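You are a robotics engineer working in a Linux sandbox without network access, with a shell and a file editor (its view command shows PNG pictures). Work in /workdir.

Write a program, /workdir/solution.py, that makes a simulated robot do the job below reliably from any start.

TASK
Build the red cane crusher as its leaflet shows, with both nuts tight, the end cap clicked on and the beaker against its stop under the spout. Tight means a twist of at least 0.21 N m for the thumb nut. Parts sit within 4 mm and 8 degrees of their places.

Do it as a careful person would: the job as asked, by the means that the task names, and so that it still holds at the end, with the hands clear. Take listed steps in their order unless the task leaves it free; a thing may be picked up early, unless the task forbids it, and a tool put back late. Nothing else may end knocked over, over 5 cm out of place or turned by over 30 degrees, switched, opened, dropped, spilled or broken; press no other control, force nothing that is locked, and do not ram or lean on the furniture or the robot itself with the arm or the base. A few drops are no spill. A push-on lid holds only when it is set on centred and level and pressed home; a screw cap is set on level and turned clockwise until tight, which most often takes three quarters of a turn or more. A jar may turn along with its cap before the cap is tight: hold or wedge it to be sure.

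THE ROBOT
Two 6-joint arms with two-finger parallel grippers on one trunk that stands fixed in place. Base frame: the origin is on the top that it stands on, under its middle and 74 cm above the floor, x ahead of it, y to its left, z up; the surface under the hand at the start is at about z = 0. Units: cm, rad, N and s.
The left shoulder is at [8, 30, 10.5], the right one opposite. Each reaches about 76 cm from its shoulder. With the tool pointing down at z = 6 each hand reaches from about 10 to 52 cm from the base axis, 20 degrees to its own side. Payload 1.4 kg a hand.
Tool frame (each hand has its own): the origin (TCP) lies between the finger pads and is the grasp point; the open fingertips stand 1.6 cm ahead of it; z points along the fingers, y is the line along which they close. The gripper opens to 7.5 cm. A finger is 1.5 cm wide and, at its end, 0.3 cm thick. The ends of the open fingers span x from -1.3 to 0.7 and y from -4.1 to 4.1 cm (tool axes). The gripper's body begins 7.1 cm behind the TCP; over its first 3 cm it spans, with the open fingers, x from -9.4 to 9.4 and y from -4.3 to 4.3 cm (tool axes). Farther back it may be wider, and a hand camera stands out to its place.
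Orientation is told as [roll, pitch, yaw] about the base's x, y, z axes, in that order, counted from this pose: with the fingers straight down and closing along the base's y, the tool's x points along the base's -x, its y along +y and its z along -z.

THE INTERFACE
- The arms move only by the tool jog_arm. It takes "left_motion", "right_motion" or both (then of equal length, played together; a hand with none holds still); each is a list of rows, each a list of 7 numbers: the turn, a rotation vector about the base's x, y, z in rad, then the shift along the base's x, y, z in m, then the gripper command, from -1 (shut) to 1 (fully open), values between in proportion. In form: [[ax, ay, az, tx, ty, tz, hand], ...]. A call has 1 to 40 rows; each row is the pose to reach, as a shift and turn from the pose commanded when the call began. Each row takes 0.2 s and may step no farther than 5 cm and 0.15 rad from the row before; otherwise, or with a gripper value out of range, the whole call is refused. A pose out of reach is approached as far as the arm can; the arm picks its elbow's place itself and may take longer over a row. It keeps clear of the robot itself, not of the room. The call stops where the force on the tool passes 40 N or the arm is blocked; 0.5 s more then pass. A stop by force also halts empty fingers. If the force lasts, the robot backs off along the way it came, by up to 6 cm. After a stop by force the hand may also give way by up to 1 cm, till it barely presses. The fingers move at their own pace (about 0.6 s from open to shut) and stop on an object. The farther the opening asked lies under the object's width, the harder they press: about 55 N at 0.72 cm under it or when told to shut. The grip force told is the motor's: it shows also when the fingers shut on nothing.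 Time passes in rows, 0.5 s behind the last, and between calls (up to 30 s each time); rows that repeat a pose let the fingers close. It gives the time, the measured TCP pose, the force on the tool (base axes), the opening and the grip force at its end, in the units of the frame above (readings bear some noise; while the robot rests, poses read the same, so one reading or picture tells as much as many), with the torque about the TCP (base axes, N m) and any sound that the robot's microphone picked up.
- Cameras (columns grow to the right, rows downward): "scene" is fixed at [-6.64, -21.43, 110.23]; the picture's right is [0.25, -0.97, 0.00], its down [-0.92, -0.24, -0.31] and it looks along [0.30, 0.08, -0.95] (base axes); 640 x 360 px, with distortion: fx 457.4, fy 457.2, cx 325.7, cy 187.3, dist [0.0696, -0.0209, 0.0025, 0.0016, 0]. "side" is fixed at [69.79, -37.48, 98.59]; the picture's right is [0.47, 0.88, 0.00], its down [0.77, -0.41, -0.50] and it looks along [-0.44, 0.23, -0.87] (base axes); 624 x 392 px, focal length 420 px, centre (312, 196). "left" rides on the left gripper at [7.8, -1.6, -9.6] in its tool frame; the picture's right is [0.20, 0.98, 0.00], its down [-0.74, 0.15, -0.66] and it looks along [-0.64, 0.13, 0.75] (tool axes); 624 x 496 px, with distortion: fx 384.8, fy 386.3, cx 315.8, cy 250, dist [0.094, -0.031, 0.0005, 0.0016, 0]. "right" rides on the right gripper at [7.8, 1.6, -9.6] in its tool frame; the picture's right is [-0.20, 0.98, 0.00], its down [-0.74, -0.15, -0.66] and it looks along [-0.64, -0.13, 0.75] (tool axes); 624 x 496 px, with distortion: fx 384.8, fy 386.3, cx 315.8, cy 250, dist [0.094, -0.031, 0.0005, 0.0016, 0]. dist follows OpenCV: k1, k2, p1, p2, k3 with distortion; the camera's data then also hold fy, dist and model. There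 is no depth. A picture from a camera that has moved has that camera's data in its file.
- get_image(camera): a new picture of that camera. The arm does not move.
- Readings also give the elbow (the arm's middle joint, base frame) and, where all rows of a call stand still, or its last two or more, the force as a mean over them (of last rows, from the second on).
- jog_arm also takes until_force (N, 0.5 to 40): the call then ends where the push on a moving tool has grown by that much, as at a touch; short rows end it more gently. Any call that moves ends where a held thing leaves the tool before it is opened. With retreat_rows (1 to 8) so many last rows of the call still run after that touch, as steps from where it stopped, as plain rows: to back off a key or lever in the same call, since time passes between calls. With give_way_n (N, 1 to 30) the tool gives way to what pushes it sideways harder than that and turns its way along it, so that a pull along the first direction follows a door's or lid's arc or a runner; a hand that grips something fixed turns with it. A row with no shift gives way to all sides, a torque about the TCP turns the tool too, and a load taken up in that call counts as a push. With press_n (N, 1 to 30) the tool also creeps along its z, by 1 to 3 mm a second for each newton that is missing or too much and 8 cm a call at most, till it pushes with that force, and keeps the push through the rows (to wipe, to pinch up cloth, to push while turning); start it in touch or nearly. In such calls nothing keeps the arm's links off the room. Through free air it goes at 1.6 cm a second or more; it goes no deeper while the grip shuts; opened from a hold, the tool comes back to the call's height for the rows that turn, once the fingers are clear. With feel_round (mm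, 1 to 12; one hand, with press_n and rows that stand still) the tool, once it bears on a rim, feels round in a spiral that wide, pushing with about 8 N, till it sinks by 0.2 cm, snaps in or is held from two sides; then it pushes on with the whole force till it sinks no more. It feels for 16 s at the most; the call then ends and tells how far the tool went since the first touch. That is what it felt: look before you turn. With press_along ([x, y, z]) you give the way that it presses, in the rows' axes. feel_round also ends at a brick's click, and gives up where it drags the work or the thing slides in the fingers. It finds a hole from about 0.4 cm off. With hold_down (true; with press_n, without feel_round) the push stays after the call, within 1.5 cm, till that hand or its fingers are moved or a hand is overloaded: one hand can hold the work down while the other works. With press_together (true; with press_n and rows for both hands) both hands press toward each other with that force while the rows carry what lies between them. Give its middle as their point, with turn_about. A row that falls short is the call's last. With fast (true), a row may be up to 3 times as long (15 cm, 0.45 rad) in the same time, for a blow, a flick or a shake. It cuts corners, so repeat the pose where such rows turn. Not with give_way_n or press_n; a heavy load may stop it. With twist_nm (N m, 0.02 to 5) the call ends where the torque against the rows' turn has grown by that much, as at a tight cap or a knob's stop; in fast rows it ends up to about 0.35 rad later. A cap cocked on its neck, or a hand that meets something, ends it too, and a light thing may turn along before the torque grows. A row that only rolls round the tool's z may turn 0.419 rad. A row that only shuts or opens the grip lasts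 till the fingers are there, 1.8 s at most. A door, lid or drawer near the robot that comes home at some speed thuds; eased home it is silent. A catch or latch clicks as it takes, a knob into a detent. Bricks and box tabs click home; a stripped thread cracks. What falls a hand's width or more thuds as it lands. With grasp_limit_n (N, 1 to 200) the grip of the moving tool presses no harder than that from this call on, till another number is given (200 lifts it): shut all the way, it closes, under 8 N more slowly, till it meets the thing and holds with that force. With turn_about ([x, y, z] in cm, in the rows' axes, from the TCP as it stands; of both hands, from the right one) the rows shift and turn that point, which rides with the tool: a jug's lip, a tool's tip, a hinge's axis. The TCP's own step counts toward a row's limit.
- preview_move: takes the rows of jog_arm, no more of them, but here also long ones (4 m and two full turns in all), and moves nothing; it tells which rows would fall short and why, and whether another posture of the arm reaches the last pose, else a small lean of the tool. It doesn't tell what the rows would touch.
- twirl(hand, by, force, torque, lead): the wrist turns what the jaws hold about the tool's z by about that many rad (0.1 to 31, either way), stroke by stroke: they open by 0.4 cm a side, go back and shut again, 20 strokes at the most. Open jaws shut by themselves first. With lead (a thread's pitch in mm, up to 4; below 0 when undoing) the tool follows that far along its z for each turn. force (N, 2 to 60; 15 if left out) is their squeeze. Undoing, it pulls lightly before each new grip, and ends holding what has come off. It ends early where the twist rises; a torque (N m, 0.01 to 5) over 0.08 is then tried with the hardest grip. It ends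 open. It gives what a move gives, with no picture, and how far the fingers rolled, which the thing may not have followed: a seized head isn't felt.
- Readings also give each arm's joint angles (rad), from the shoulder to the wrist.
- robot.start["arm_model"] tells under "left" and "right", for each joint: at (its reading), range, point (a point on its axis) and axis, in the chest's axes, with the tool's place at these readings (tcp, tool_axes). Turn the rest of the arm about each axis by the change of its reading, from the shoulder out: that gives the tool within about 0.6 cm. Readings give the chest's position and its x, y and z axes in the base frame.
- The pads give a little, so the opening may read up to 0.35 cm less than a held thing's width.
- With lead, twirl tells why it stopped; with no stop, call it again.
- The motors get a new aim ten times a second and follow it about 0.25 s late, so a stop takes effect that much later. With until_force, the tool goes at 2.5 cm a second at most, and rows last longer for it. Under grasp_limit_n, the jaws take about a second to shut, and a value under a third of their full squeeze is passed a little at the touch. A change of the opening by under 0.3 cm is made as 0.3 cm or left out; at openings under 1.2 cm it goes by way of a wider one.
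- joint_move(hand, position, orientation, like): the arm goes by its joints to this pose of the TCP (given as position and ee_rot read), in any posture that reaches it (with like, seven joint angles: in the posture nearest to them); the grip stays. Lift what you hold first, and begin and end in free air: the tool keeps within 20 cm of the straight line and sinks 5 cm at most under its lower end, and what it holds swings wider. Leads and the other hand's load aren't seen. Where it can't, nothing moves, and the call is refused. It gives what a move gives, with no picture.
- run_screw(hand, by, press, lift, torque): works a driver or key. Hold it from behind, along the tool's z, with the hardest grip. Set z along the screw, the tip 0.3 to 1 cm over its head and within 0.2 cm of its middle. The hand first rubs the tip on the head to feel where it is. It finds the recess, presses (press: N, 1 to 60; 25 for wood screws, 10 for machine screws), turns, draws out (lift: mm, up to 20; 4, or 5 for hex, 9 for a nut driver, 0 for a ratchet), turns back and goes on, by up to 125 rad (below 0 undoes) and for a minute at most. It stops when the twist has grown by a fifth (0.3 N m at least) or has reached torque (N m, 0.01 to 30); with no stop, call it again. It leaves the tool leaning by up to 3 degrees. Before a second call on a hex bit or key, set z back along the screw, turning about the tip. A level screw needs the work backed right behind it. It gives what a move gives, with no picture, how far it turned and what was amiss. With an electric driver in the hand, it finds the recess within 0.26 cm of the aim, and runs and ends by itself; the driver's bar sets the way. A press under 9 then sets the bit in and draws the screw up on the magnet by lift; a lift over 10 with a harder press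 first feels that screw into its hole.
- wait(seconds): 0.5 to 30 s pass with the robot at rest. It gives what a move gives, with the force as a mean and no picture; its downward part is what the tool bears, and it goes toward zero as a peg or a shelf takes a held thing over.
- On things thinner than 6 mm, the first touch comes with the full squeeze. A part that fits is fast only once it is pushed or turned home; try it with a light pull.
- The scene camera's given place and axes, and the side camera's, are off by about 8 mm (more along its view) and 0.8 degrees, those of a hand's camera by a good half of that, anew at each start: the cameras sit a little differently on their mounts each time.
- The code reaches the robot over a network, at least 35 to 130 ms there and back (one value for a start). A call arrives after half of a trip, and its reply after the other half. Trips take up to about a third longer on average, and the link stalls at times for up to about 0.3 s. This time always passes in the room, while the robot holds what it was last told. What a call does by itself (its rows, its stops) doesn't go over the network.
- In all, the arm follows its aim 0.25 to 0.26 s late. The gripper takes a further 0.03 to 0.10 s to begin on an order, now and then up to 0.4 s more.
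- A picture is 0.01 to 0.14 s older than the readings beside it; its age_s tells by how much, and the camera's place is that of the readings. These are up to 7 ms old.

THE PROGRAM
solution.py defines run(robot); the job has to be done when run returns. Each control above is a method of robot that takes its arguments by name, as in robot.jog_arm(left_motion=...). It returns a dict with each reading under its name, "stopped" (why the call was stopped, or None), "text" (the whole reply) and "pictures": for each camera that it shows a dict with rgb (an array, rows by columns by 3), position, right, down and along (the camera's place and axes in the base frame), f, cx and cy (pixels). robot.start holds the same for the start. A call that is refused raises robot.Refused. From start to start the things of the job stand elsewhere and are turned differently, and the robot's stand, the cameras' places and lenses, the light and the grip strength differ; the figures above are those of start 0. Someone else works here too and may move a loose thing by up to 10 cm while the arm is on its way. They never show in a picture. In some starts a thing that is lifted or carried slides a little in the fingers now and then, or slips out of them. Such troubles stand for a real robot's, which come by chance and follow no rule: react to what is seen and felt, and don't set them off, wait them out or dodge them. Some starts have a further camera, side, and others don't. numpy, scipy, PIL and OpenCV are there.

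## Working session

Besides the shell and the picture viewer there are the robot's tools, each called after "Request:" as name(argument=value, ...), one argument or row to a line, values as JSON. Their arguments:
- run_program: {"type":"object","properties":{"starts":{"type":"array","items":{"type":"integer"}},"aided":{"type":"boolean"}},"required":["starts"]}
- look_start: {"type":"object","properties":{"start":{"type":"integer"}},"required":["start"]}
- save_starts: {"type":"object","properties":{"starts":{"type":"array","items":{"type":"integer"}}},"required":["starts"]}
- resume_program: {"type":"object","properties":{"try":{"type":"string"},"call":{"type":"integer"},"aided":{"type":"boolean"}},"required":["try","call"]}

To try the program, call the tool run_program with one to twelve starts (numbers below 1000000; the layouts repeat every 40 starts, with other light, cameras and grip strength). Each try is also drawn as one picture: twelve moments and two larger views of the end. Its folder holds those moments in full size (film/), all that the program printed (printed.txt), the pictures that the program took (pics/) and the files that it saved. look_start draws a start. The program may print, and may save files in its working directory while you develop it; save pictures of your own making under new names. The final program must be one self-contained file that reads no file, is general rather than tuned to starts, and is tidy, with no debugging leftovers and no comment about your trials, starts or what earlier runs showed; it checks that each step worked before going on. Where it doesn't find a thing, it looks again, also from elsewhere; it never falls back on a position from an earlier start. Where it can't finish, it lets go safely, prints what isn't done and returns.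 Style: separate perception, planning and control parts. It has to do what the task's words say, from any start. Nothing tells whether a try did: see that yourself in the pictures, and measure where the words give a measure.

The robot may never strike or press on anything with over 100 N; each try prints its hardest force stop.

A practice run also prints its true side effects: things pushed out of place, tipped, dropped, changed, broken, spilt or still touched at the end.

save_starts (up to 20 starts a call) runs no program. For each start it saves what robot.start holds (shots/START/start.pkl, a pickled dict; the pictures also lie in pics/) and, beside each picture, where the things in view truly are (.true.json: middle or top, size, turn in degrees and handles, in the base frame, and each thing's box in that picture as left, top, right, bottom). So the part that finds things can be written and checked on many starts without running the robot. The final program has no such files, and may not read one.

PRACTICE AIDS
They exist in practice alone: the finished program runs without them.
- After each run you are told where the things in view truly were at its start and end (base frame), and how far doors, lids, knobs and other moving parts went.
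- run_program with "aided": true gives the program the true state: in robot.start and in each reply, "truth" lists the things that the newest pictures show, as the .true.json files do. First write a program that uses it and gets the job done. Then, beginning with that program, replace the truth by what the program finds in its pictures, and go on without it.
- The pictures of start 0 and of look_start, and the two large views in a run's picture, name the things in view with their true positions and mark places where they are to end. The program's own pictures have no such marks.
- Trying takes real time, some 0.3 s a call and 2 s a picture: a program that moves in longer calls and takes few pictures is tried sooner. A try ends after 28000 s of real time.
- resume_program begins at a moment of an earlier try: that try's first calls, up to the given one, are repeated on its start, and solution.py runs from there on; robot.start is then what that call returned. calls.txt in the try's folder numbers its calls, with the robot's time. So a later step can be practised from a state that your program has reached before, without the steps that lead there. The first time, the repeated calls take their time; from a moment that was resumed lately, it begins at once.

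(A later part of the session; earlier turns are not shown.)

View /workdir/tmp/a.png

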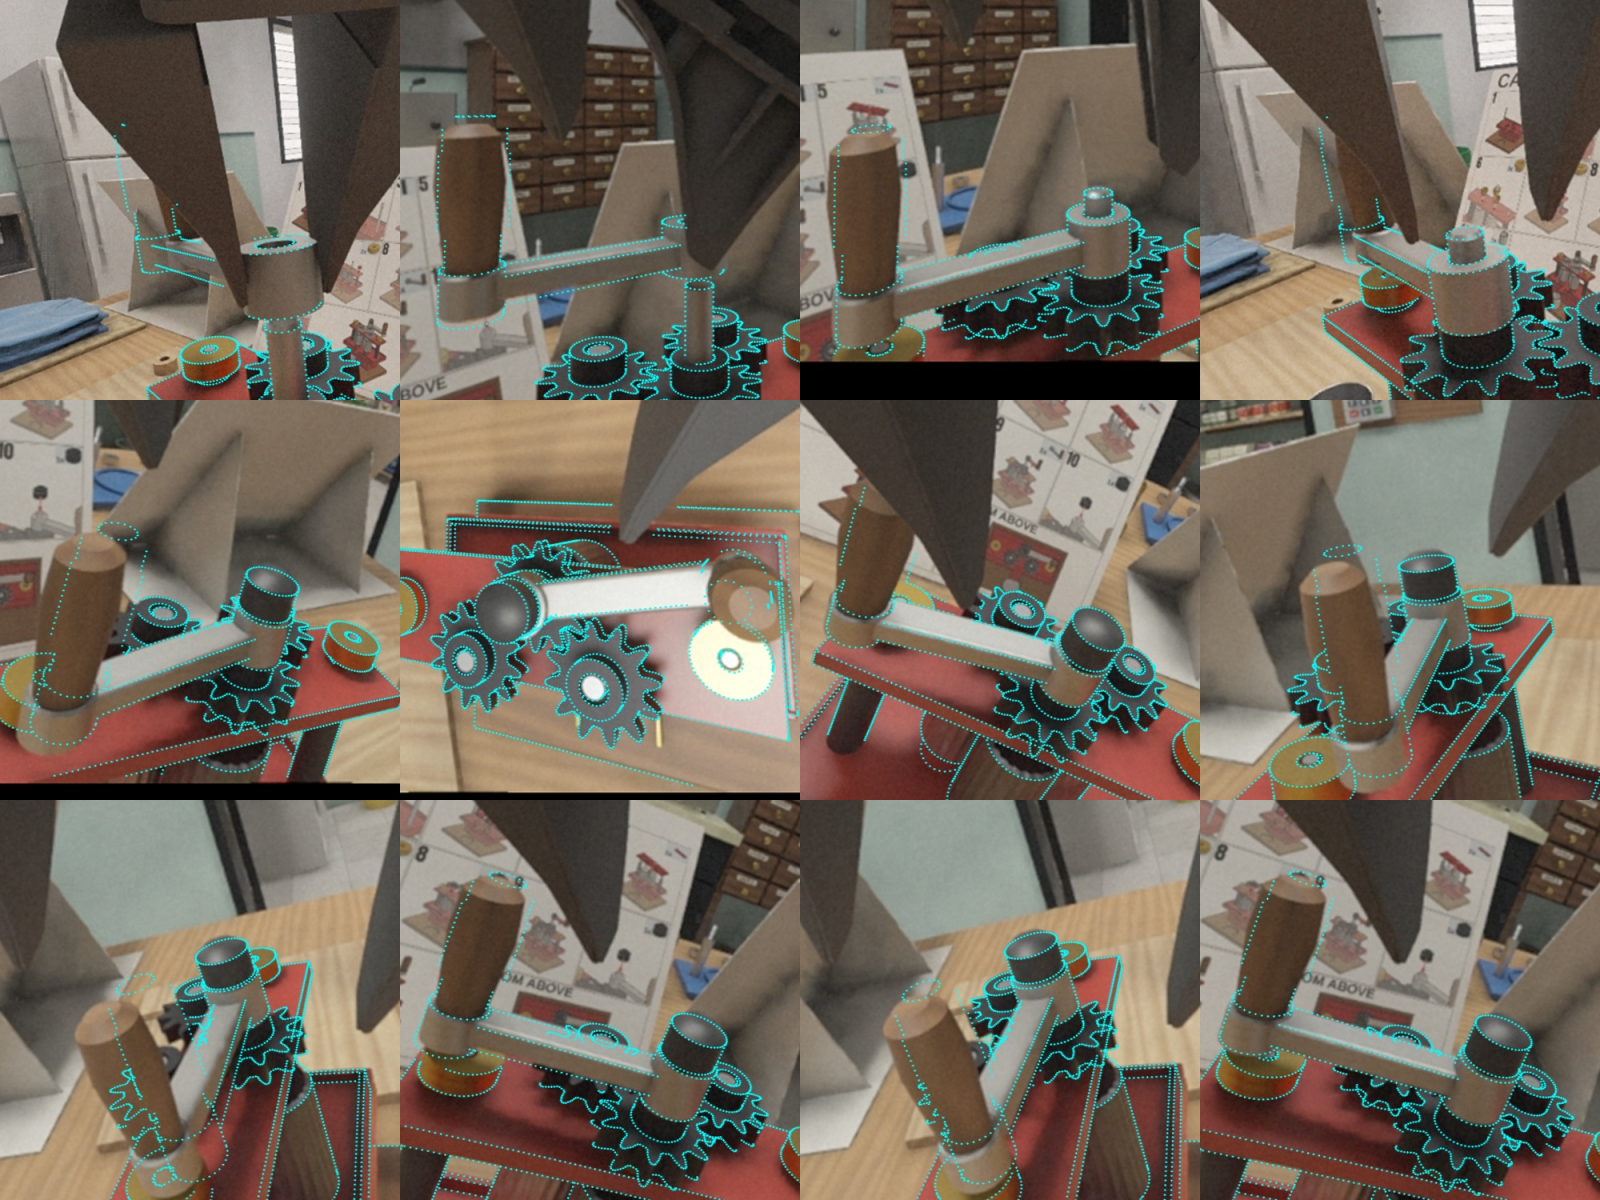

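```bash
cd /workdir; cat > tmp/ed1.py <<'E'
import sys;sys.path.insert(0,'dev')
from sub import *
sub('a_','''class Missed(Trouble):
    """A part was not where a hand went for it."""
''','''class Missed(Trouble):
    """A part was not where a hand went for it."""


class Lost(Trouble):
    """A part was sought all over the table in vain."""
''')
# seats
sub('c_','''    roll over whose shaft it goes."""''','''    roll over whose shaft it goes, and `droop` the angle by which it then hangs towards its x."""''')
sub('c_','''    out: tuple = (0, 0, 1)

''','''    out: tuple = (0, 0, 1)
    droop: float = 0.0

    def at(self, turn):
        """The pose of the seated part, turned so far about its axis."""
        return pose(self.place, rot_about(Z, turn) @ rot_about(Y, self.droop))

''')
sub('c_','''def _on_shaft(kind, roll, z, gates=(), drop=0.0):''','''def _on_shaft(kind, roll, z, gates=(), drop=0.0, droop=0.0):''')
sub('c_','''(top - z, *gates), drop, roll)''','''(top - z, *gates), drop, roll, droop=droop)''')
sub('c_','''_on_shaft(CRANK, ROLL_SEATS[0], 19.7), _on_shaft(CAP, ROLL_SEATS[0], 21.7),''','''_on_shaft(CRANK, ROLL_SEATS[0], 19.85, droop=3 * DEG), _on_shaft(CAP, ROLL_SEATS[0], 21.92),''')
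sub('c_','''(0, -5.6, BASE_TOP + 0.1), (1.1,)''','''(0, -5.6, BASE_TOP + 0.1), (0.9,)''')
sub('c_','''(0, 180, 24, 150), 12, [Grip((0, 0, 1.6), 2.4, past=(0.5, 0.3))],
            ((0, 0), (30, 0), (90, 90)), 0.03)''','''(0, 180, 24, 150, 90), 12,
            [Grip((0, 0, 1.6), 2.4, past=(0.5, 0.3))], ((0, 0), (30, 0), (90, 90)), 0.03)''')
sub('f_','''        at = pose(seat.place) @ spin(yaw_of(inverse(base.frame.at) @ self.frame.world()))
''','''        at = seat.at(yaw_of(inverse(base.frame.at) @ self.frame.world()))
''')
sub('f_','''        return ([s.moved(frame.at) for shape, frame in self.stands for s in shape.rough[:1] + shape.rough[2:]]
                + [s.moved(frame.at) for shape, frame in self.boards for s in shape.fine[1:]]''','''        return ([s.moved(frame.at) for shape, frame in self.stands for s in shape.rough[:1] + shape.rough[2:]]
                + [s.moved(frame.at) for shape, frame in self.boards for s in [TILE_CORE] + shape.fine[1:]]''')
sub('c_','''BOARDS = {1''','''TILE_CORE = block((-13.8, 13.8), (-13.8, 13.8), (0, BOARD_TOP - 0.25))
BOARDS = {1''')
sub('g_','''        frame = Frame(pose(part.seat.place) @ spin(turn), None, scene.base.frame)
''','''        frame = Frame(part.seat.at(turn), None, scene.base.frame)
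''')
sub('g_','''    part.frame.at = pose(part.seat.place) @ spin(max(np.arange(-180, 180, 2) * DEG, key=evidence))''','''    part.frame.at = part.seat.at(max(np.arange(-180, 180, 1.5) * DEG, key=evidence))''')
sub('g_','''other.kind is CRANK and fit < 0.45 and weight > 30''','''other.kind is CRANK and fit < 0.7 and weight > 30''')
sub('g_','''    best = settled(at, span)
''','''    best = settled(at, span)
    if best[0] < 0.6 and part.kind is GEAR:
        best = max([best] + [settled(at @ spin(turn * DEG), span) for turn in (-10, 10)], key=lambda found: found[0])
''')
sub('h_plan','''        taking = {key: sum(efforts[key] for efforts in each) for key in self.spaces}
''','''        taking = {(hand, grip): sum(efforts[hand, grip] for efforts in each) + 60 / (1 + abs(grip.point[0]))
                  for hand, grip in self.spaces}
''')
sub('h_plan','''        """The leg in whose hold the part is best taken through poses."""''','''        """The leg in whose hold the part is best turned through poses, with as long a lever as may be."""''')
sub('h_plan','''Trouble(f"no {seat.kind.name} is to be found")''','''Lost(f"no {seat.kind.name} is to be found")''')
sub('k_','''        if fit > 0.45 or fit > 0.24 and norm(moved) < 0.4:
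''','''        if fit > np.interp(norm(moved), (0.4, 0.9), (0.12, 0.42)):
''')
sub('k_','''        log("at grasp", step_between(drive.tool(hand), grasp)[3:])
        self.close_on(hand, part, leg.grip)
''','''        log("at grasp", step_between(drive.tool(hand), grasp)[3:])
        if self.pinch(hand, part, leg.grip) > 0.2 and leg.grip.past:
            drive.fingers(hand, max(opening, drive.opening(hand) + 0.5))
            drive.reach(hand, shifted(grasp, 0.25 * np.sign(grasp[:3, 2] @ part.frame.world()[:3, 2]) * -part.frame.world()[:3, 2]))
            self.pinch(hand, part, leg.grip)
        self.take_over(hand, part, leg.grip)
''')
sub('k_','''            drive.reach(hand, shifted(grasp, 0.25 * np.sign(grasp[:3, 2] @ part.frame.world()[:3, 2]) * -part.frame.world()[:3, 2]))
''','''            axis = part.frame.world()[:3, 2]
            drive.reach(hand, shifted(grasp, -0.25 * axis * np.sign(axis @ grasp[:3, 2])))
''')
sub('j_hands','''    def close_on(self, hand, part, grip):
        """Shuts the fingers on a part, which from then on rides with the hand's camera."""
        drive, kind = self.drive, part.kind
        drive.fingers(hand, max(grip.width - grip.slack - (0.45 if kind is BEAKER else 1.0), 0))
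        log("closed", kind.name, round(drive.opening(hand) - grip.width, 2), drive.readings[f"{hand}_grip_force"])
''','''    def pinch(self, hand, part, grip):
        """Shuts the fingers on a part. Tells by how much they then stand wider than the grip's width."""
        self.drive.fingers(hand, max(grip.width - grip.slack - (0.45 if part.kind is BEAKER else 1.0), 0))
        log("closed", part.kind.name, round(self.drive.opening(hand) - grip.width, 2), self.drive.readings[f"{hand}_grip_force"])
        return self.drive.opening(hand) - grip.width

    def take_over(self, hand, part, grip):
        """Checks that the fingers have got a part, which from then on rides with the hand's camera."""
        drive, kind = self.drive, part.kind
''')
sub('k_','''        turns = np.zeros(1) if kind.fold == 1 else np.arange(72) * np.pi / 36
''','''        turns = {0: np.arange(0, 360, 5), 1: np.zeros(1), 12: np.arange(15, 360, 30)}[kind.fold] * DEG
''')
sub('k_','''@ at if kind.fold == 1 else lying''','''@ at if kind.fold else lying''')
between('k_','''    def enter(self, gate):''','''    def insert(self):''','''    def run_up(self, gate):
        """The distance from the seat at which the hand best sets out for a gate."""
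        distances = gate + np.array((0.3, 0.6, 0.9, 1.2) if gate == self.seat.gates[0] else (0.3, 0.6))
        postures = np.array([self.posture(distance) for distance in distances])
        space = Space(self.arm, hand_balls(self.hand, self.drive.opening(self.hand)), self.scene.solids())
        return distances[np.argmax(space.clearance(postures, 0.2) + 0.05 * distances * (self.arm.room(postures) > 0.02))]

    def peck(self, gate, distance, aside):
        """Draws the part back from a gate and moves it on to a distance from its seat, shifted aside."""
        drive, hand = self.drive, self.hand
        up = drive.line(hand, shifted(self.seated, aside + self.run_up(gate) * self.out), step=0.7)
        down = drive.line(hand, shifted(self.seated, aside + distance * self.out), self.arm.tool(up[-1]), 0.5)
        drive.play(hand, [*up, up[-1], *down])

    def enter(self, gate):
        """Gets the part past one of its seat's gates. After a miss it aims anew, and then a little round about."""
        drive, hand, seat, aside = self.drive, self.hand, self.seat, np.zeros(3)
        low = max(gate - 0.7, seat.drop - 0.2)
        if gate != seat.gates[0]:
            self.slide(gate + 0.5)
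        for misses in range(7):
            if misses or gate == seat.gates[0] or seat.kind in (GEAR, PLATE):
                self.measure(gate)
            if misses:
                self.peck(gate, gate + 0.3, 0 * Z)
                aside = 0.15 * (misses > 1) * np.cross(heading(2.5 * misses), self.out) - 0.7 * self.offset()[1]
            self.peck(gate, low, aside)
            if gate - 0.35 <= self.offset()[0] < gate - 0.05:
                drive.reach(hand, shifted(self.seated, aside + (low - 0.35) * self.out), 2.5)
            log("peck", gate, *self.offset(), drive.readings[hand + "_ft_force"], drive.opening(hand))
            if self.offset()[0] < gate - 0.35:
                if not misses and norm(self.offset()[1]) < 0.35:
                    return
                self.measure(gate)
                if norm(self.offset()[1]) < 0.6:
                    return
            drive.reach(hand, shifted(drive.tool(hand), max(gate + 0.4 - self.offset()[0], 0.2) * self.out), 3.5)
        raise Trouble(f"the {seat.kind.name} does not go in")

''')
between('l_','''    def __init__(self, robot):''','''    def fill(self, seat):''','''    def __init__(self, robot):
        super().__init__(robot)
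        self.done, self.leg, self.misses = 0, None, 0
        self.turns_left, self.aligned = 8, False

    def build(self):
        self.survey()
        for seat in SEATS:
            self.persist(seat)
            self.done += 1

    def persist(self, seat, patience=15):
        """Does a seat's step, again and again if need be."""
        while True:
            try:
                self.complete(seat)
                break
            except Trouble as trouble:
                log("TROUBLE", trouble)
                patience -= 5 if isinstance(trouble, Lost) else 1
                if patience <= 0:
                    raise
                self.recover()
        for arm in self.arms.values():
            arm.failed_in.clear()

    def complete(self, seat):
        self.fill(seat)
        part = self.scene.fitted(seat)
        if seat.kind is NUT:
            Screwing(self, part).tighten()
        if seat.kind in (CRANK, CAP):
            self.align_crank()
        if seat.kind is CAP and "pop" in self.drive.sounds:
            part.loosen(part.frame.world())
            raise Trouble("the end cap has come off")

''')
between('l_','''    def align_crank(self):''','''    def recover(self):''','''    def align_crank(self):
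        """Turns the crank if it does not point as the leaflet shows."""
        scene, crank = self.scene, next(part for part in self.scene.parts if part.kind is CRANK)
        while True:
            at, seat = find_in_seat(scene, crank, self.view(crank, (22, 34))), crank.seat
            self.aligned = at is not None and abs(yaw_of(at)) < 3.5 * DEG
            if self.aligned or not self.turns_left:
                return
            self.turns_left -= 1
            if at is not None:
                turn = np.clip(-yaw_of(at), -0.8, 0.8)
                turns = turn_about(carry(scene.base.frame.at, seat.place), rot_about(Z, np.linspace(0, turn, 12)))
                leg = Handling(self.arms, scene, crank).turning_leg(turns[[0, 6, -1]] @ crank.frame.world())
                log("TURN", turn / DEG, leg.hand, leg.grip.point)
                self.take(leg)
                try:
                    self.drive.play(leg.hand, self.arms[leg.hand].joints_for(turns @ self.drive.tool(leg.hand)))
                finally:
                    self.let_go(leg.hand).sit(seat, scene.base, 0.5)
                self.withdraw(leg.hand)

''')
E
python3 tmp/ed1.py; grep -n "close_on" -r src dev/*.py | cut -c1-120; cat dev/state.py
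```

```text
dev/fake.py:34:    def close_on(s,h,part,grip): s.drive.width[h]=grip.width-.1;Builder.close_on(s,h,part,grip)
# a Fake worker in the state of a run's checkpoint
exec(open('/workdir/dev/fake.py').read().replace("__name__=='__main__'","False"))
def state(f):
    st=pickle.load(open(glob.glob('/workdir/runs/'+f+'*.pkl')[0],'rb'));K={k.name:k for k in COUNTS};W=Fake(None);S=W.scene=unpack_scene(st);W.unseen=[];W.floor=0.
    for h in HANDS: W.arms[h].values=st['values'][h];W.drive.asked[h]=st['drive']['asked'][h];W.drive.width[h]=st['drive']['readings'][h+'_opening']
    W.drive.wish=st['drive']['wish'];W.done=st['more']['done']
    S.parts=[Part(K[n],Frame(a,c,S.base.frame if k is not None else None),None if k is None else SEATS[k]) for n,a,c,k in st['full']]
    W.held={h:Part(K[n],Frame(a,c,Frame(W.drive.tool(h)@W.arms[h].mount(),None))) for h,(n,a,c,k) in st['held'].items()};return W
```

```bash
cd /workdir; python3 - <<'E'
import sys;sys.path.insert(0,'dev')
from sub import *
sub('dev/fake.py',"def close_on(s,h,part,grip): s.drive.width[h]=grip.width-.1;Builder.close_on(s,h,part,grip)","def pinch(s,h,part,grip): s.drive.width[h]=grip.width-.1;return Builder.pinch(s,h,part,grip)")
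E
cat > tmp/q5.py <<'E'
import sys;sys.path.insert(0,'dev')
exec(open('dev/state.py').read())
import re
log=lambda *a:print(*[np.round(x,2) if isinstance(x,(np.ndarray,float)) else x for x in a]) if a[0]=='VERIFY' else None
for run,lo,hi in (('027_start28',887,1030),('027_start31',1054,1400),('027_start29',897,967),('027_start20',920,948)):
    ck=glob.glob(f'runs/{run}/ck_*_s19.pkl')[0];W=state(ck[5:-4]);S=W.scene;hi=int(ck.split('ck_')[1].split('_')[0])
    meta=pickle.load(open(f'runs/{run}/meta.pkl','rb'));ns=[m['n'] for m in meta if hi-150<m['n']<=hi]
    values={h:W.arms[h].values for h in HANDS};crank=[p for p in S.parts if p.kind is CRANK][0]
    print(run,ns)
    for a,b in zip(ns,ns[1:]):
        if b-a<6:
            P=[runpic(run,n,values) for n in (a,b)]
            if all(p.shows(crank.middle()[None]).all() and norm(p.eye()-crank.middle())>17 for p in P):
                crank.sit(crank.seat,S.base,.5);t0=time.time();print(a,b,end=' ');find_in_seat(S,crank,P)
E
python3 tmp/q5.py
```

```text
027_start28 [886, 887, 889, 891, 895, 905, 907, 910, 912, 914, 918, 921, 922, 935, 936, 939, 941, 944, 946, 956, 958, 960, 962, 972, 974, 977, 979, 988, 990, 993, 995, 1005, 1007, 1010, 1012, 1016, 1018, 1028, 1030]
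935 936 936 939 939 941 956 958 972 974 988 990 1005 1007 1007 1010 1010 1012 1012 1016 1016 1018 1028 1030 027_start31 [1356, 1358, 1361, 1363, 1366, 1368, 1371, 1373, 1376, 1378, 1381, 1383, 1386, 1388, 1391, 1393, 1396, 1398, 1401, 1403, 1406, 1408, 1411, 1413, 1416, 1418, 1421, 1423, 1426, 1429, 1432, 1434, 1437, 1439, 1442, 1444, 1447, 1449, 1452, 1454, 1457, 1459, 1462, 1464, 1467, 1469, 1472, 1474, 1477, 1479, 1483, 1485, 1488, 1490, 1493, 1495, 1498, 1500, 1503, 1505]
1356 1358 1358 1361 1361 1363 1363 1366 1366 1368 1373 1376 1383 1386 1401 1403 1403 1406 1406 1408 1408 1411 1411 1413 1413 1416 1416 1418 1418 1421 1421 1423 1423 1426 1426 1429 1434 1437 1444 1447 1447 1449 1449 1452 1452 1454 1454 1457 1457 1459 1459 1462 1462 1464 1464 1467 1467 1469 1469 1472 1472 1474 1474 1477 1477 1479 1479 1483 1483 1485 1490 1493 1493 1495 1500 1503 1503 1505 027_start29 [823, 824, 826, 828, 832, 835, 836, 839, 840, 846, 847, 849, 851, 855, 861, 862, 865, 866, 872, 873, 876, 878, 882, 888, 889, 896, 897, 900, 902, 906, 916, 918, 920, 922, 924, 928, 933, 934, 946, 947, 951, 953, 955, 957, 965, 967]
823 824 846 847 861 862 862 865 865 866 872 873 888 889 896 897 951 953 965 967 027_start20 [801, 824, 826, 830, 837, 838, 846, 847, 849, 851, 855, 858, 859, 864, 865, 871, 872, 874, 876, 880, 884, 885, 888, 889, 895, 896, 899, 901, 905, 911, 912, 919, 920, 922, 924, 928, 933, 934, 942, 943, 946, 948]
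837 838 884 885 885 888 888 889 895 896 911 912 919 920 933 934 942 943 943 946 946 948 
```

```bash
cd /workdir; cat > tmp/q5.py <<'E'
import sys;sys.path.insert(0,'dev')
exec(open('dev/state.py').read())
find_in_seat.__globals__['log']=lambda *a:print(*[np.round(x,2) if isinstance(x,(np.ndarray,float)) else x for x in a]) if a[0]=='VERIFY' else None
for run,pairs in (('027_start28',((935,936),(939,941),(956,958),(972,974),(988,990),(1005,1007),(1010,1012),(1028,1030))),('027_start29',((946,947),(951,953),(965,967))),('027_start20',((942,943),(946,948)))):
    ck=glob.glob(f'runs/{run}/ck_*_s19.pkl')[0];W=state(ck[5:-4]);S=W.scene
    values={h:W.arms[h].values for h in HANDS};crank=[p for p in S.parts if p.kind is CRANK][0];cap=[p for p in S.parts if p.kind is CAP][0];cap.sit(cap.seat,S.base,.25)
    for a,b in pairs:
        P=[runpic(run,n,values) for n in (a,b)]
        crank.sit(crank.seat,S.base,.5);t0=time.time();print(a,b,end=' ');find_in_seat(S,crank,P)
E
python3 tmp/q5.py
```

```text
935 936 939 941 956 958 972 974 988 990 1005 1007 1010 1012 1028 1030 946 947 951 953 965 967 942 943 946 948 
```

```bash
cd /workdir; grep -n "log(" src/g_track.py | cut -c1-60; grep -n "def log" -A3 src/a_geom.py; head -12 dev/fake.py | cut -c1-200
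```

```text
53:    log("hold", round(fit, 2), step_between(mount @ befor
76:    log("measure", *[f"{p.hand[0]} %.2f/%d" % agreement([
106:    log("VERIFY", part.kind.name, fit, weight, at[:3, 3]
124:    log("BASE", [each[1] for each in found], step_betwee
21:def log(*words):
22-    pass
23-
24-
"""offline planner harness: perfect robot, perfect perception"""
exec(open('/workdir/dev/lib.py').read())
import traceback
LOGS=[]
def log(*a): LOGS.append(' '.join(str(np.round(x,2) if isinstance(x,(np.ndarray,float)) else x) for x in a))
LENS=dict(rgb=np.zeros((496,624,3),np.uint8),f=384.8,fy=386.3,cx=315.8,cy=250,dist=[.094,-.031,0,0,0])
class FakeDriver(Driver):
    def __init__(s,robot):
        s.arms={h:Arm(h) for h in HANDS};s.lenses={h:LENS for h in HANDS};s.wish={h:PARK.copy() for h in HANDS};s.asked=dict.fromkeys(HANDS,7.5);s.load=dict.fromkeys(HANDS,0.);s.push={h:np.zeros(3) fo
        s.readings={f'{h}_{k}':v for h in HANDS for k,v in dict(grip_force=50,ft_force=np.zeros(3),moment=np.zeros(3)).items()}
    def joints(s,h): return s.wish[h]
    def read(s,h): return s.arms[h].read_joints(s.wish[h])
```

```bash
cd /workdir; cat >> dev/lib.py <<'E'
def ck_scene(f):
    """scene and arm values of a checkpoint"""
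    st=pickle.load(open(glob.glob('/workdir/runs/'+f+'*.pkl')[0],'rb'));K={k.name:k for k in COUNTS};S=unpack_scene(st)
    S.parts=[Part(K[n],Frame(a,c,S.base.frame if k is not None else None),None if k is None else SEATS[k]) for n,a,c,k in st['full']];return S,st['values']
E
cat > tmp/q5.py <<'E'
exec(open('dev/lib.py').read())
log=lambda *a:print(*[np.round(x,2) if isinstance(x,(np.ndarray,float)) else x for x in a]) if a[0]=='VERIFY' else None
for run,pairs in (('027_start28',((935,936),(939,941),(956,958),(972,974),(988,990),(1005,1007),(1010,1012),(1028,1030))),('027_start29',((946,947),(951,953),(965,967))),('027_start20',((942,943),(946,948)))):
    S,values=ck_scene(f'{run}/ck_*_s19');crank=[p for p in S.parts if p.kind is CRANK][0];cap=[p for p in S.parts if p.kind is CAP][0];cap.sit(cap.seat,S.base,.25)
    for a,b in pairs:
        P=[runpic(run,n,values) for n in (a,b)]
        crank.sit(crank.seat,S.base,.5);t0=time.time();print(a,b,end=' ');find_in_seat(S,crank,P)
E
python3 tmp/q5.py
```

```text
935 936 VERIFY crank 0.66 303.36 [ 0.01 -0.03  0.06] [ 4.21 -0.01] -8.97
939 941 VERIFY crank 0.77 331.62 [ 0.08 -0.04  0.03] [ 3.65 -1.63] -8.53
956 958 VERIFY crank 0.78 378.35 [0.08 0.02 0.11] [ 4.52 -0.59] 11.56
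972 974 VERIFY crank 0.76 379.59 [0.1  0.04 0.14] [3.89 0.79] 10.27
988 990 VERIFY crank 0.77 405.08 [0.12 0.   0.11] [2.86 0.18] 10.07
1005 1007 VERIFY crank 0.62 166.19 [-0.08  0.01  0.1 ] [4.45 0.84] 9.46
1010 1012 VERIFY crank 0.77 355.29 [0.04 0.03 0.07] [ 3.7  -0.66] 10.21
1028 1030 VERIFY crank 0.72 394.53 [0.05 0.02 0.09] [ 3.06 -0.47] -4.88
946 947 VERIFY crank 0.7 333.17 [0.   0.02 0.04] [3.78 1.27] 9.4
951 953 VERIFY crank 0.75 356.87 [0.03 0.02 0.05] [3.77 0.74] 9.5
965 967 VERIFY crank 0.76 427.01 [ 0.05 -0.07  0.06] [ 3.77 -0.01] 0.4
942 943 VERIFY crank 0.74 382.78 [-0.06 -0.01  0.03] [ 3.87 -0.71] 1.9
946 948 VERIFY crank 0.79 316.61 [-0.03  0.01  0.05] [ 3.46 -0.22] 2.31
```

```bash
cd /workdir; python3 - <<'E'
import sys;sys.path.insert(0,'dev')
from sub import *
sub('c_','19.85, droop=3 * DEG','19.9, droop=3.7 * DEG')
sub('c_','''    lean = pose(axes=rot_about(Y, 25.3 * DEG))
''','''    lean = pose(axes=rot_about(Y, CARD_LEAN))
''')
sub('c_','''STOP_MIDDLE = np.array([0.0, -5.62, 0.0])
''','''STOP_MIDDLE = np.array([0.0, -5.62, 0.0])
CARD_LEAN = 25.3 * DEG
''')
sub('f_','''def find_fixtures(scene, pictures):
    """Adds the two boards, the three leaflet stands and other large things to the scene."""''','''def find_card(points, y):
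    """The pose of the stand, with its middle at about y, on whose printed card the most points lie."""
    points = points[(points[:, 0] > 40) & (points[:, 2] > 2) & (np.abs(points[:, 1] - y) < 22)]
    frames = pose((50, y, 0)) @ spin(np.arange(-14, 14.1, 0.5) * DEG)
    feet = carry(inverse(frames), points) @ [1, 0, -np.tan(CARD_LEAN)]
    steps = np.arange(-12, 12, 0.15)
    counts = np.array([ramp(-np.abs(each[:, None] - steps), -0.6, -0.1).sum(0) for each in feet])
    turn, step = np.unravel_index(counts.argmax(), counts.shape)
    log("card", len(points), counts.max())
    return frames[turn] @ pose(steps[step] * X)


def find_fixtures(scene, pictures, points):
    """Adds the two boards, the three leaflet stands and other large things to the scene. The points are those that
    the pictures share."""''')
sub('f_','''        at = at @ pose((-4, middle - inner, 0))
''','''        at = at @ pose((-4, middle - inner, 0)) if turn else find_card(points, middle)
''')
sub('j_scout','find_fixtures(scene, pictures)','find_fixtures(scene, pictures, calibration.points[calibration.sure])')
sub('f_','''        scene.stands.append((STAND, frame))
''','''        scene.stands.append((STAND, frame))
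        log("stand", frame.at[:2, 3], yaw_of(frame.at) / DEG, fit, "from", at[:2, 3], yaw_of(at) / DEG)
''')
E
cat > tmp/q6.py <<'E'
exec(open('dev/lib.py').read())
log=lambda *a:print('   ',*[np.round(x,2) if isinstance(x,(np.ndarray,float)) else x for x in a],flush=True) if a[0] in('card','stand') else None
def pics45(run):
    meta=pickle.load(open(f'/workdir/runs/{run}/meta.pkl','rb'));files=sorted(glob.glob(f'/workdir/runs/{run}/keep/*.png'),key=lambda f:int(os.path.basename(f).split('_')[0]))[-len(meta):]
    M=models();P=[]
    for m,f in list(zip(meta,files))[:45]:
        L=m['last'];q={h:NOM[h].joints_for(pose(L[h+'_position'],rpy(L[h+'_ee_rot']))) for h in HANDS}
        d=dict(cam=m['cam'],last=L,q=q,shot=dict(m['lens'],rgb=cv2.imread(f)[:,:,::-1].copy()));P.append(oldpic(d,M,doubt(.2*DEG,.08)));P[-1].d=d
    return P,M
for run in sys.argv[1:]:
    t0=time.time();P,M=pics45(run);C=Calibration(M,P);reball(P,M);base=Part(BASE,Frame(find_base(P),None));C.anchor([base],(20,10,5,3,3,3,3,3,3,2.5,2.5,2))
    for p in P: p.frame.cov=None
    S=Scene(base,wood_hues(P));print(run);find_fixtures(S,P,C.points[C.sure]);print('    clutter',len(S.clutter),'boards',len(S.boards),'%.0f s'%(time.time()-t0),flush=True)
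    pickle.dump(dict(cams=[p.frame.at for p in P],values={h:M[h].values for h in HANDS},base=base.frame.at,wood=S.wood,boards=[(1 if len(sh.fine)>1 else -1,fr.at) for sh,fr in S.boards],stands=[fr.at for _,fr in S.stands],clutter=[(c.at,c.half,c.round) for c in S.clutter],parts=[]),open(f'tmp/G{run}.pkl','wb'))
E
(python3 tmp/q6.py 027_start0 024_start0 027_start18 025_start14 027_start31 025_start24 > tmp/o1.txt 2>&1 & python3 tmp/q6.py 027_start12 027_start22 024_start18 027_start20 027_start28 027_start29 > tmp/o2.txt 2>&1; wait); cat tmp/o1.txt tmp/o2.txt | cut -c1-100
```

```text
027_start0
    card 894 261.18
    stand [50.4   1.43] -1.52 0.53 from [52.7   2.72] -2.5
    stand [66.59 49.85] -179.88 0.75 from [49.   49.34] 0.0
    stand [ 66.85 -44.42] -179.74 0.53 from [ 49.5  -43.66] 0.0
    clutter 6 boards 2 38 s
024_start0
    card 898 275.6
    stand [50.79  2.34] -3.74 0.43 from [52.7   2.73] -2.5
    stand [66.55 49.86] -179.88 0.79 from [49.   48.85] 0.0
    stand [ 66.75 -44.39] -179.73 0.53 from [ 49.5  -43.65] 0.0
    clutter 6 boards 2 36 s
027_start18
    card 850 275.42
    stand [49.   -5.94] -3.65 0.65 from [49.7  -7.06] -3.5
    stand [65.22 38.56] 179.43 0.69 from [48.   38.92] 0.0
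    stand [ 64.32 -55.42] 179.11 0.78 from [ 47.   -53.58] 0.0
    clutter 4 boards 2 33 s
025_start14
    card 739 244.47
    stand [48.12 12.35] -2.81 0.57 from [48.8  12.79] -2.5
    stand [64.78 60.06] -179.85 0.68 from [47.5  58.73] 0.0
    stand [ 65.27 -34.01] -179.73 0.77 from [ 48.   -35.27] 0.0
    clutter 6 boards 2 34 s
027_start31
    card 612 208.67
    stand [49.05 -0.62] 0.97 0.65 from [49.55  2.87] 1.0
    stand [66.24 49.66] 179.54 0.71 from [49.   49.38] 0.0
    stand [ 65.73 -44.59] 179.23 0.69 from [ 48.5  -43.12] 0.0
    clutter 6 boards 2 37 s
025_start24
    card 756 270.97
    stand [47.7  -0.11] 0.8 0.62 from [48.2   0.32] 1.0
    stand [64.76 49.81] 179.55 0.86 from [47.5  47.85] 0.0
    stand [ 64.38 -44.4 ] 179.92 0.57 from [ 47.   -47.15] 0.0
    clutter 4 boards 2 37 s
027_start12
    card 642 254.31
    stand [47.03 40.5 ] -0.18 0.54 from [47.45 37.58] -0.5
    stand [61.56 84.63] 179.87 0.77 from [44.   84.06] 0.0
    stand [61.36 -9.78] 179.95 0.8 from [44.   -8.94] 0.0
    clutter 6 boards 2 39 s
027_start22
    card 707 262.81
    stand [44.14 35.06] 4.33 0.46 from [44.62 36.49] 4.5
    stand [61.08 83.69] 179.58 0.55 from [44.   83.41] 0.0
    stand [ 60.62 -10.06] 179.72 0.64 from [43.5  -9.09] 0.0
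    clutter 6 boards 2 41 s
024_start18
    card 898 292.48
    stand [49.01 -5.89] -3.67 0.65 from [49.55 -7.07] -4.0
    stand [65.29 38.7 ] 179.42 0.69 from [48.   39.89] 0.0
    stand [ 64.34 -55.52] 179.45 0.79 from [ 47.   -53.11] 0.0
    clutter 4 boards 2 34 s
027_start20
    card 628 218.28
    stand [49.12  5.51] 2.26 0.56 from [49.7   6.42] 2.5
    stand [65.1  55.33] -179.58 0.62 from [48.   52.93] 0.0
    stand [ 65.88 -38.86] -179.89 0.72 from [ 48.5  -40.07] 0.0
    clutter 6 boards 2 33 s
027_start28
    card 663 221.74
    stand [49.77 15.09] 0.25 0.69 from [50.45 11.38] 0.5
    stand [66.06 59.52] 179.94 0.64 from [48.5  57.87] 0.0
    stand [ 66.   -34.59] 179.94 0.72 from [ 48.5  -35.63] 0.0
    clutter 6 boards 2 41 s
027_start29
    card 776 273.34
    stand [49.89  2.72] -1.49 0.68 from [50.3   0.74] -1.0
    stand [65.34 49.59] 179.61 0.67 from [48.5  47.25] 0.0
    stand [ 64.85 -44.96] 179.77 0.69 from [ 48.   -45.25] 0.0
    clutter 6 boards 2 37 s
```

```bash
cd /workdir; cat >> dev/lib.py <<'E'
def pics45(run,n=45):
    meta=pickle.load(open(f'/workdir/runs/{run}/meta.pkl','rb'));files=sorted(glob.glob(f'/workdir/runs/{run}/keep/*.png'),key=lambda f:int(os.path.basename(f).split('_')[0]))[-len(meta):]
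    M=models();P=[]
    for m,f in list(zip(meta,files))[:n]:
        L=m['last'];q={h:NOM[h].joints_for(pose(L[h+'_position'],rpy(L[h+'_ee_rot']))) for h in HANDS}
        d=dict(cam=m['cam'],last=L,q=q,shot=dict(m['lens'],rgb=cv2.imread(f)[:,:,::-1].copy()));P.append(oldpic(d,M,doubt(.2*DEG,.08)));P[-1].d=d;P[-1].n=m['n']
    return P,M
def loadG(run):
    """calibrated survey pictures and the scene without parts (tmp/q6.py)"""
    d=pickle.load(open(f'/workdir/tmp/G{run}.pkl','rb'));P,M=pics45(run)
    for h in HANDS: M[h].values=d['values'][h]
    for p in P: p.frame.at=M[p.hand].camera(p.read)[0]
    reball(P,M)
    for p,c in zip(P,d['cams']): p.frame.at=c;p.frame.cov=None
    return unpack_scene(d),P,M
E
cat > tmp/q7.py <<'E'
exec(open('dev/lib.py').read())
S,P,M=loadG('027_start0');at=pose((52.15,2.72,0))@spin(-2.5*DEG);V=best_views(P,carry(at,STAND.middle),12,10,())
for y in np.arange(-6,6.1,1):
    sh=lattice(np.arange(-.3,.31,.15),np.arange(-.5,.51,.15),[0]);e,a=seek(STAND,at@pose((0,y,0)),V,sh,S.screens()[:0]);print(y,round(e),a[:2,3],end='|')
best=max((seek(STAND,at@pose((0,y,0)),V,sh) for y in np.arange(-6,6.1,1)),key=lambda f:f[0])[1]
mont([draw(Outline(p,STAND,Frame(best,None)),520,1.1) for p in V[:6]],3,'tmp/a.png',1)
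E
python3 tmp/q7.py
```

```text
-6.0 47 [51.59 -2.87]|-5.0 111 [51.63 -1.88]|-4.0 55 [51.68 -0.88]|-3.0 118 [51.72  0.12]|-2.0 261 [51.76  1.12]|-1.0 535 [51.81  1.52]|0.0 326 [51.85  2.22]|1.0 120 [51.89  3.22]|2.0 70 [51.94  5.12]|3.0 53 [51.98  6.12]|4.0 6 [52.02  6.22]|5.0 -81 [52.07  7.82]|6.0 -95 [52.11  9.11]|
```

View /workdir/tmp/a.png

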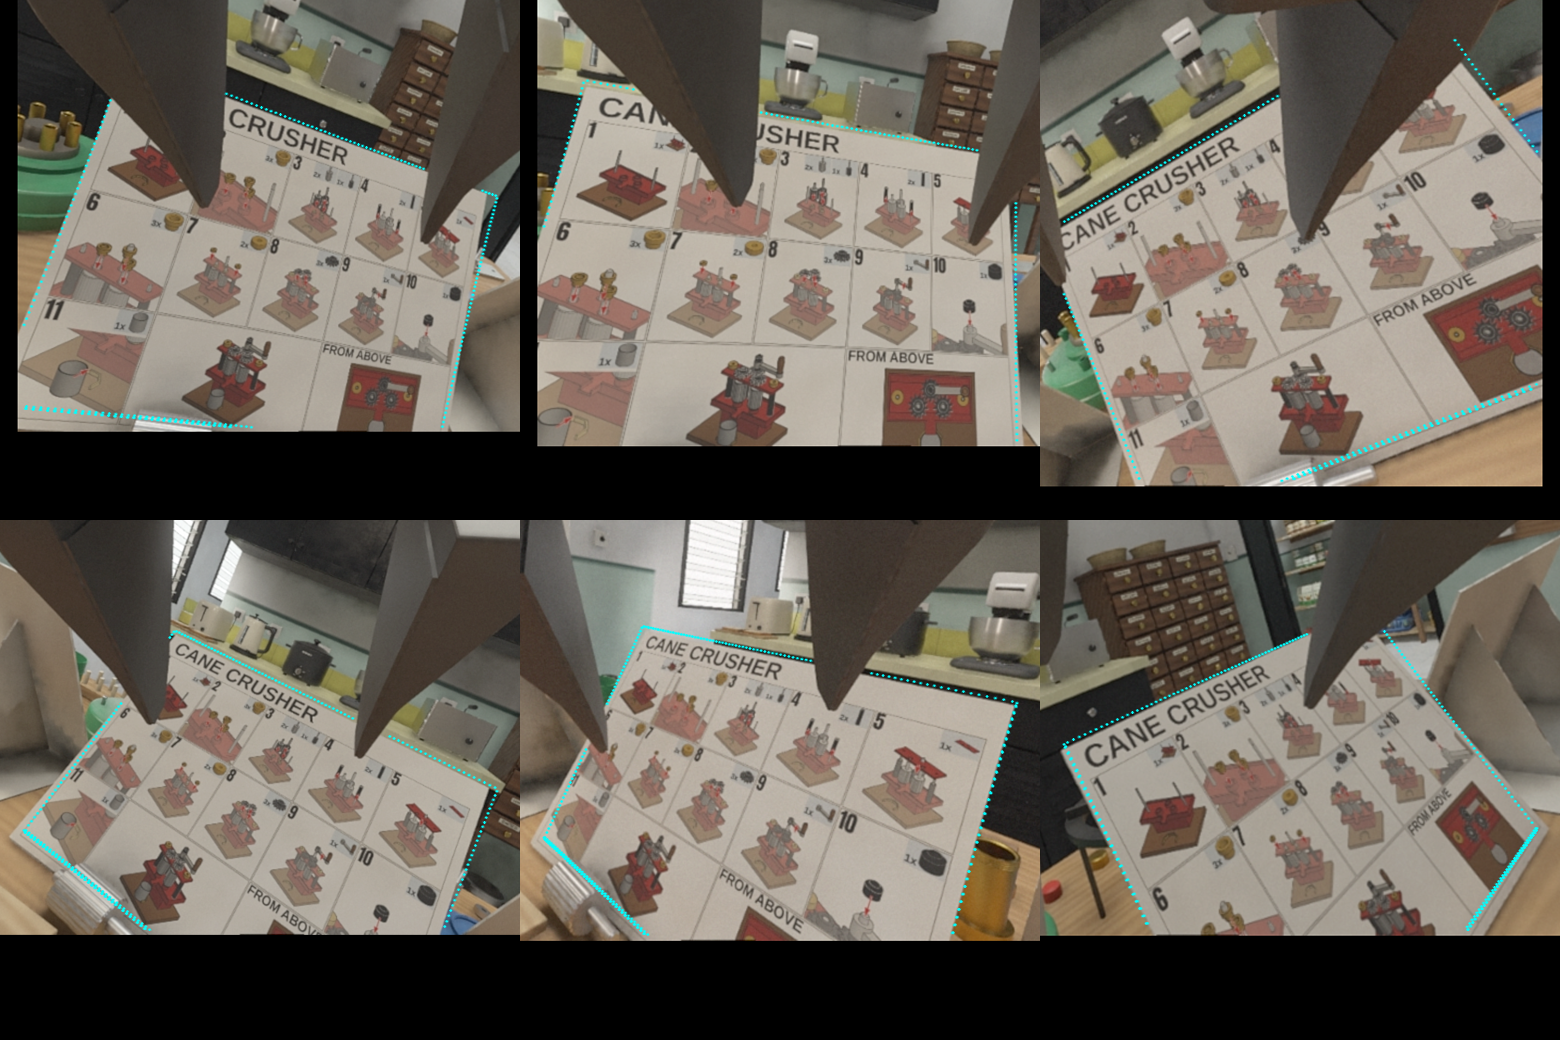

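```bash
cd /workdir; cat > tmp/q8.py <<'E'
exec(open('dev/lib.py').read())
for run in sys.argv[1:]:
    S,P,M=loadG(run);C=Calibration.__new__(Calibration);C.arms=M;C.pictures=P;C.view,C.point,C.slopes=find_tracks(P);C.count=C.point.max()+1;C.cameras=np.array([p.frame.at for p in P]);C._triangulate()
    for k in range(6):
        m,v,f=C._from_points(1.5/385);C.points+=f(np.zeros(len(v)))
    at=S.stands[0][1].at;pts=C.points[C.sure];L=carry(inverse(at),pts);L=L[(np.abs(L[:,1])<21)&(L[:,2]>1)&(L[:,2]<27)&(np.abs(L[:,0]-L[:,2]*np.tan(CARD_LEAN))<3.5)]
    A=np.c_[np.ones(len(L)),L[:,1],L[:,2]];w=np.ones(len(L))
    for k in range(12): c=np.linalg.lstsq(A*w[:,None],L[:,0]*w,rcond=None)[0];r=L[:,0]-A@c;w=1/(1+(r/max(.15,1-.15*k))**2)
    print(run,len(L),'foot %.2f yaw %.1f lean %.1f'%(c[0],-np.arctan(c[1])/DEG,np.arctan(c[2])/DEG),'mad %.2f'%np.median(np.abs(r)),'z',np.percentile(L[np.abs(r)<.3,2],(1,99)),flush=True)
E
(python3 tmp/q8.py 027_start0 024_start0 027_start18 025_start14 027_start31 025_start24 > tmp/o1.txt 2>&1 & python3 tmp/q8.py 027_start12 027_start22 024_start18 027_start20 027_start28 027_start29 > tmp/o2.txt 2>&1; wait); cat tmp/o1.txt tmp/o2.txt | cut -c1-100
```

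```text
027_start0 726 foot -0.23 yaw -0.1 lean 30.5 mad 0.03 z [ 2.61 25.45]
024_start0 727 foot -0.68 yaw 2.2 lean 30.4 mad 0.03 z [ 2.13 25.49]
027_start18 738 foot -0.41 yaw -0.1 lean 30.0 mad 0.02 z [ 1.95 25.74]
025_start14 580 foot -0.36 yaw 0.1 lean 30.3 mad 0.03 z [ 2.37 25.08]
027_start31 517 foot -0.43 yaw 0.3 lean 30.2 mad 0.03 z [ 1.56 25.72]
025_start24 625 foot -0.41 yaw 0.4 lean 30.2 mad 0.03 z [ 1.85 25.43]
027_start12 511 foot -0.35 yaw -0.3 lean 29.9 mad 0.03 z [ 1.92 25.53]
027_start22 520 foot -0.29 yaw 0.3 lean 30.6 mad 0.03 z [ 2.03 25.21]
024_start18 787 foot -0.40 yaw 0.0 lean 30.0 mad 0.02 z [ 1.73 25.75]
027_start20 523 foot -0.35 yaw -0.0 lean 30.3 mad 0.03 z [ 2.56 25.67]
027_start28 564 foot -0.28 yaw 0.1 lean 30.4 mad 0.03 z [ 1.39 24.97]
027_start29 611 foot -0.55 yaw 0.2 lean 30.1 mad 0.03 z [ 1.69 25.75]
```

```bash
cd /workdir; cat > tmp/q9.py <<'E'
exec(open('dev/lib.py').read())
def stand(leandeg,length,sheetlen,tipx=1.1,up=23,gy=12.7):
    lean = pose(axes=rot_about(Y, leandeg*DEG))
    card, sheet = block((0, 0.3), (-21.1, 21.1), (0, length)).moved(lean), block((0, sheetlen), (-21.1, 21.1), (0, 0.25))
    tip, top = np.array([sheetlen-tipx, 0, 0.25]), carry(lean, (0.3, 0, up))
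    return Shape([card, sheet], pitch=0.5,lines=[(top + y * Y, tip + y * Y, unit([1, 0, 0.3])) for y in (-gy, gy)])
for run in sys.argv[1:]:
  S,P,M=loadG(run);scr=S.base.screens()
  for k in range(3):
    at0=S.stands[k][1].at;V=best_views(P,carry(at0,STAND.middle),12,10,());out=[]
    for ld in (25.3,27.5,30):
      for ln in (29.7,30.5):
        for sl in ((17.2,) if k==0 else (16,17.2,18.5,20)):
            sh=stand(ld,ln,sl);at=at0@pose((17.2-sl,0,0)) if k else at0
            a=seek(sh,at,V,lattice(np.arange(-1.5,1.51,.15),np.arange(-.6,.61,.15),[0]),scr)[1]
            w,f,fr=refine(sh,a,V,scr,doubt([1e-4,1e-4,.03],[1,1,.01]),(3,3,3,2.5,2));out.append((round(f,2),ld,ln,sl,round(float((inverse(at0)@fr.at)[0,3]),1)))
    print(run,k,*[str(o).replace('np.float64','') for o in sorted(out)[::-1][:4]],flush=True)
E
(python3 tmp/q9.py 027_start0 027_start18 > tmp/o1.txt 2>&1 & python3 tmp/q9.py 027_start31 025_start24 > tmp/o2.txt 2>&1; wait); cat tmp/o1.txt tmp/o2.txt | cut -c1-170
```

```text
027_start0 0 ((0.79), 30, 30.5, 17.2, -0.1) ((0.68), 30, 29.7, 17.2, -0.0) ((0.64), 27.5, 29.7, 17.2, 0.1) ((0.6), 27.5, 30.5, 17.2, 0.1)
027_start0 1 ((0.77), 27.5, 30.5, 18.5, -1.3) ((0.77), 27.5, 29.7, 18.5, -1.3) ((0.76), 25.3, 30.5, 17.2, -0.0) ((0.76), 25.3, 29.7, 17.2, -0.0)
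027_start0 2 ((0.6), 27.5, 29.7, 18.5, -1.2) ((0.56), 25.3, 29.7, 17.2, 0.0) ((0.55), 30, 30.5, 20, -2.7) ((0.53), 27.5, 30.5, 18.5, -1.2)
027_start18 0 ((0.69), 30, 30.5, 17.2, -0.0) ((0.68), 27.5, 30.5, 17.2, -0.0) ((0.66), 25.3, 29.7, 17.2, -0.0) ((0.64), 25.3, 30.5, 17.2, -0.0)
027_start18 1 ((0.74), 27.5, 29.7, 18.5, -1.3) ((0.71), 30, 30.5, 20, -2.8) ((0.67), 30, 30.5, 18.5, -1.3) ((0.66), 25.3, 29.7, 17.2, -0.0)
027_start18 2 ((0.77), 25.3, 29.7, 17.2, 0.0) ((0.73), 27.5, 30.5, 17.2, -0.0) ((0.71), 25.3, 30.5, 17.2, 0.0) ((0.71), 25.3, 29.7, 16, 1.2)
027_start31 0 ((0.81), 30, 30.5, 17.2, -0.0) ((0.7), 30, 29.7, 17.2, -0.0) ((0.68), 27.5, 30.5, 17.2, -0.0) ((0.65), 27.5, 29.7, 17.2, -0.0)
027_start31 1 ((0.72), 30, 30.5, 20, -2.8) ((0.71), 27.5, 29.7, 18.5, -1.3) ((0.7), 25.3, 29.7, 17.2, 0.0) ((0.66), 30, 30.5, 18.5, -1.3)
027_start31 2 ((0.74), 27.5, 29.7, 18.5, -1.3) ((0.73), 30, 30.5, 18.5, -1.3) ((0.7), 30, 30.5, 20, -2.8) ((0.7), 25.3, 30.5, 17.2, -0.0)
025_start24 0 ((0.8), 30, 30.5, 17.2, -0.0) ((0.68), 27.5, 30.5, 17.2, -0.0) ((0.66), 30, 29.7, 17.2, -0.0) ((0.63), 27.5, 29.7, 17.2, -0.0)
025_start24 1 ((0.87), 30, 30.5, 18.5, -1.3) ((0.87), 30, 29.7, 18.5, -1.3) ((0.87), 27.5, 30.5, 17.2, -0.0) ((0.87), 27.5, 29.7, 17.2, -0.0)
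025_start24 2 ((0.59), 27.5, 29.7, 18.5, -1.3) ((0.52), 27.5, 30.5, 18.5, -1.3) ((0.52), 25.3, 29.7, 17.2, -0.0) ((0.51), 25.3, 30.5, 17.2, -0.0)
```

```bash
cd /workdir; cat > tmp/q10.py <<'E'
exec(open('tmp/q9.py').read().split('for run in')[0])
D=[]
for run in ('027_start0','027_start18','027_start31','025_start24'):
  S,P,M=loadG(run)
  for k in (1,2):
    at0=S.stands[k][1].at;D.append((at0,best_views(P,carry(at0,STAND.middle),12,6,()),S.base.screens()))
def score(v):
    sh=stand(30,*v);t=0
    for at0,V,scr in D:
        at=at0@pose((17.2-v[1],0,0));a=seek(sh,at,V,lattice(np.arange(-.75,.76,.15),np.arange(-.3,.31,.15),[0]),scr)[1];t+=refine(sh,a,V,scr,doubt([1e-4,1e-4,.03],[1,1,.01]),(3,3,2.5,2))[1]
    return t/len(D)
v=[30.5,19.3,1.1,23.5,12.7];best=score(v);print(v,best)
for it in range(2):
  for i,st in ((1,.4),(3,.7),(2,.4),(4,.2),(0,.2)):
    for sg in (1,-1):
        while True:
            u=list(v);u[i]+=sg*st/(1+it);s=score(u)
            if s>best: v,best=u,s
            else: break
  print(np.round(v,2),best,flush=True)
sh=stand(30,*v);ims=[]
for at0,V,scr in D[2:4]:
    at=at0@pose((17.2-v[1],0,0));a=seek(sh,at,V,lattice(np.arange(-.75,.76,.15),np.arange(-.3,.31,.15),[0]),scr)[1];fr=refine(sh,a,V,scr,doubt([1e-4,1e-4,.03],[1,1,.01]),(3,3,2.5,2))[2];ims+=[draw(Outline(p,sh,fr,scr),480,1.05) for p in V[:3]]
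mont(ims,3,'tmp/a.png',1)
E
timeout 560 python3 tmp/q10.py
```

```text
[30.5, 19.3, 1.1, 23.5, 12.7] 0.7116244567507818
[30.7 19.7  1.1 24.2 12.7] 0.7552779446203733
[30.7 19.7  1.1 24.2 12.7] 0.7552779446203733
```

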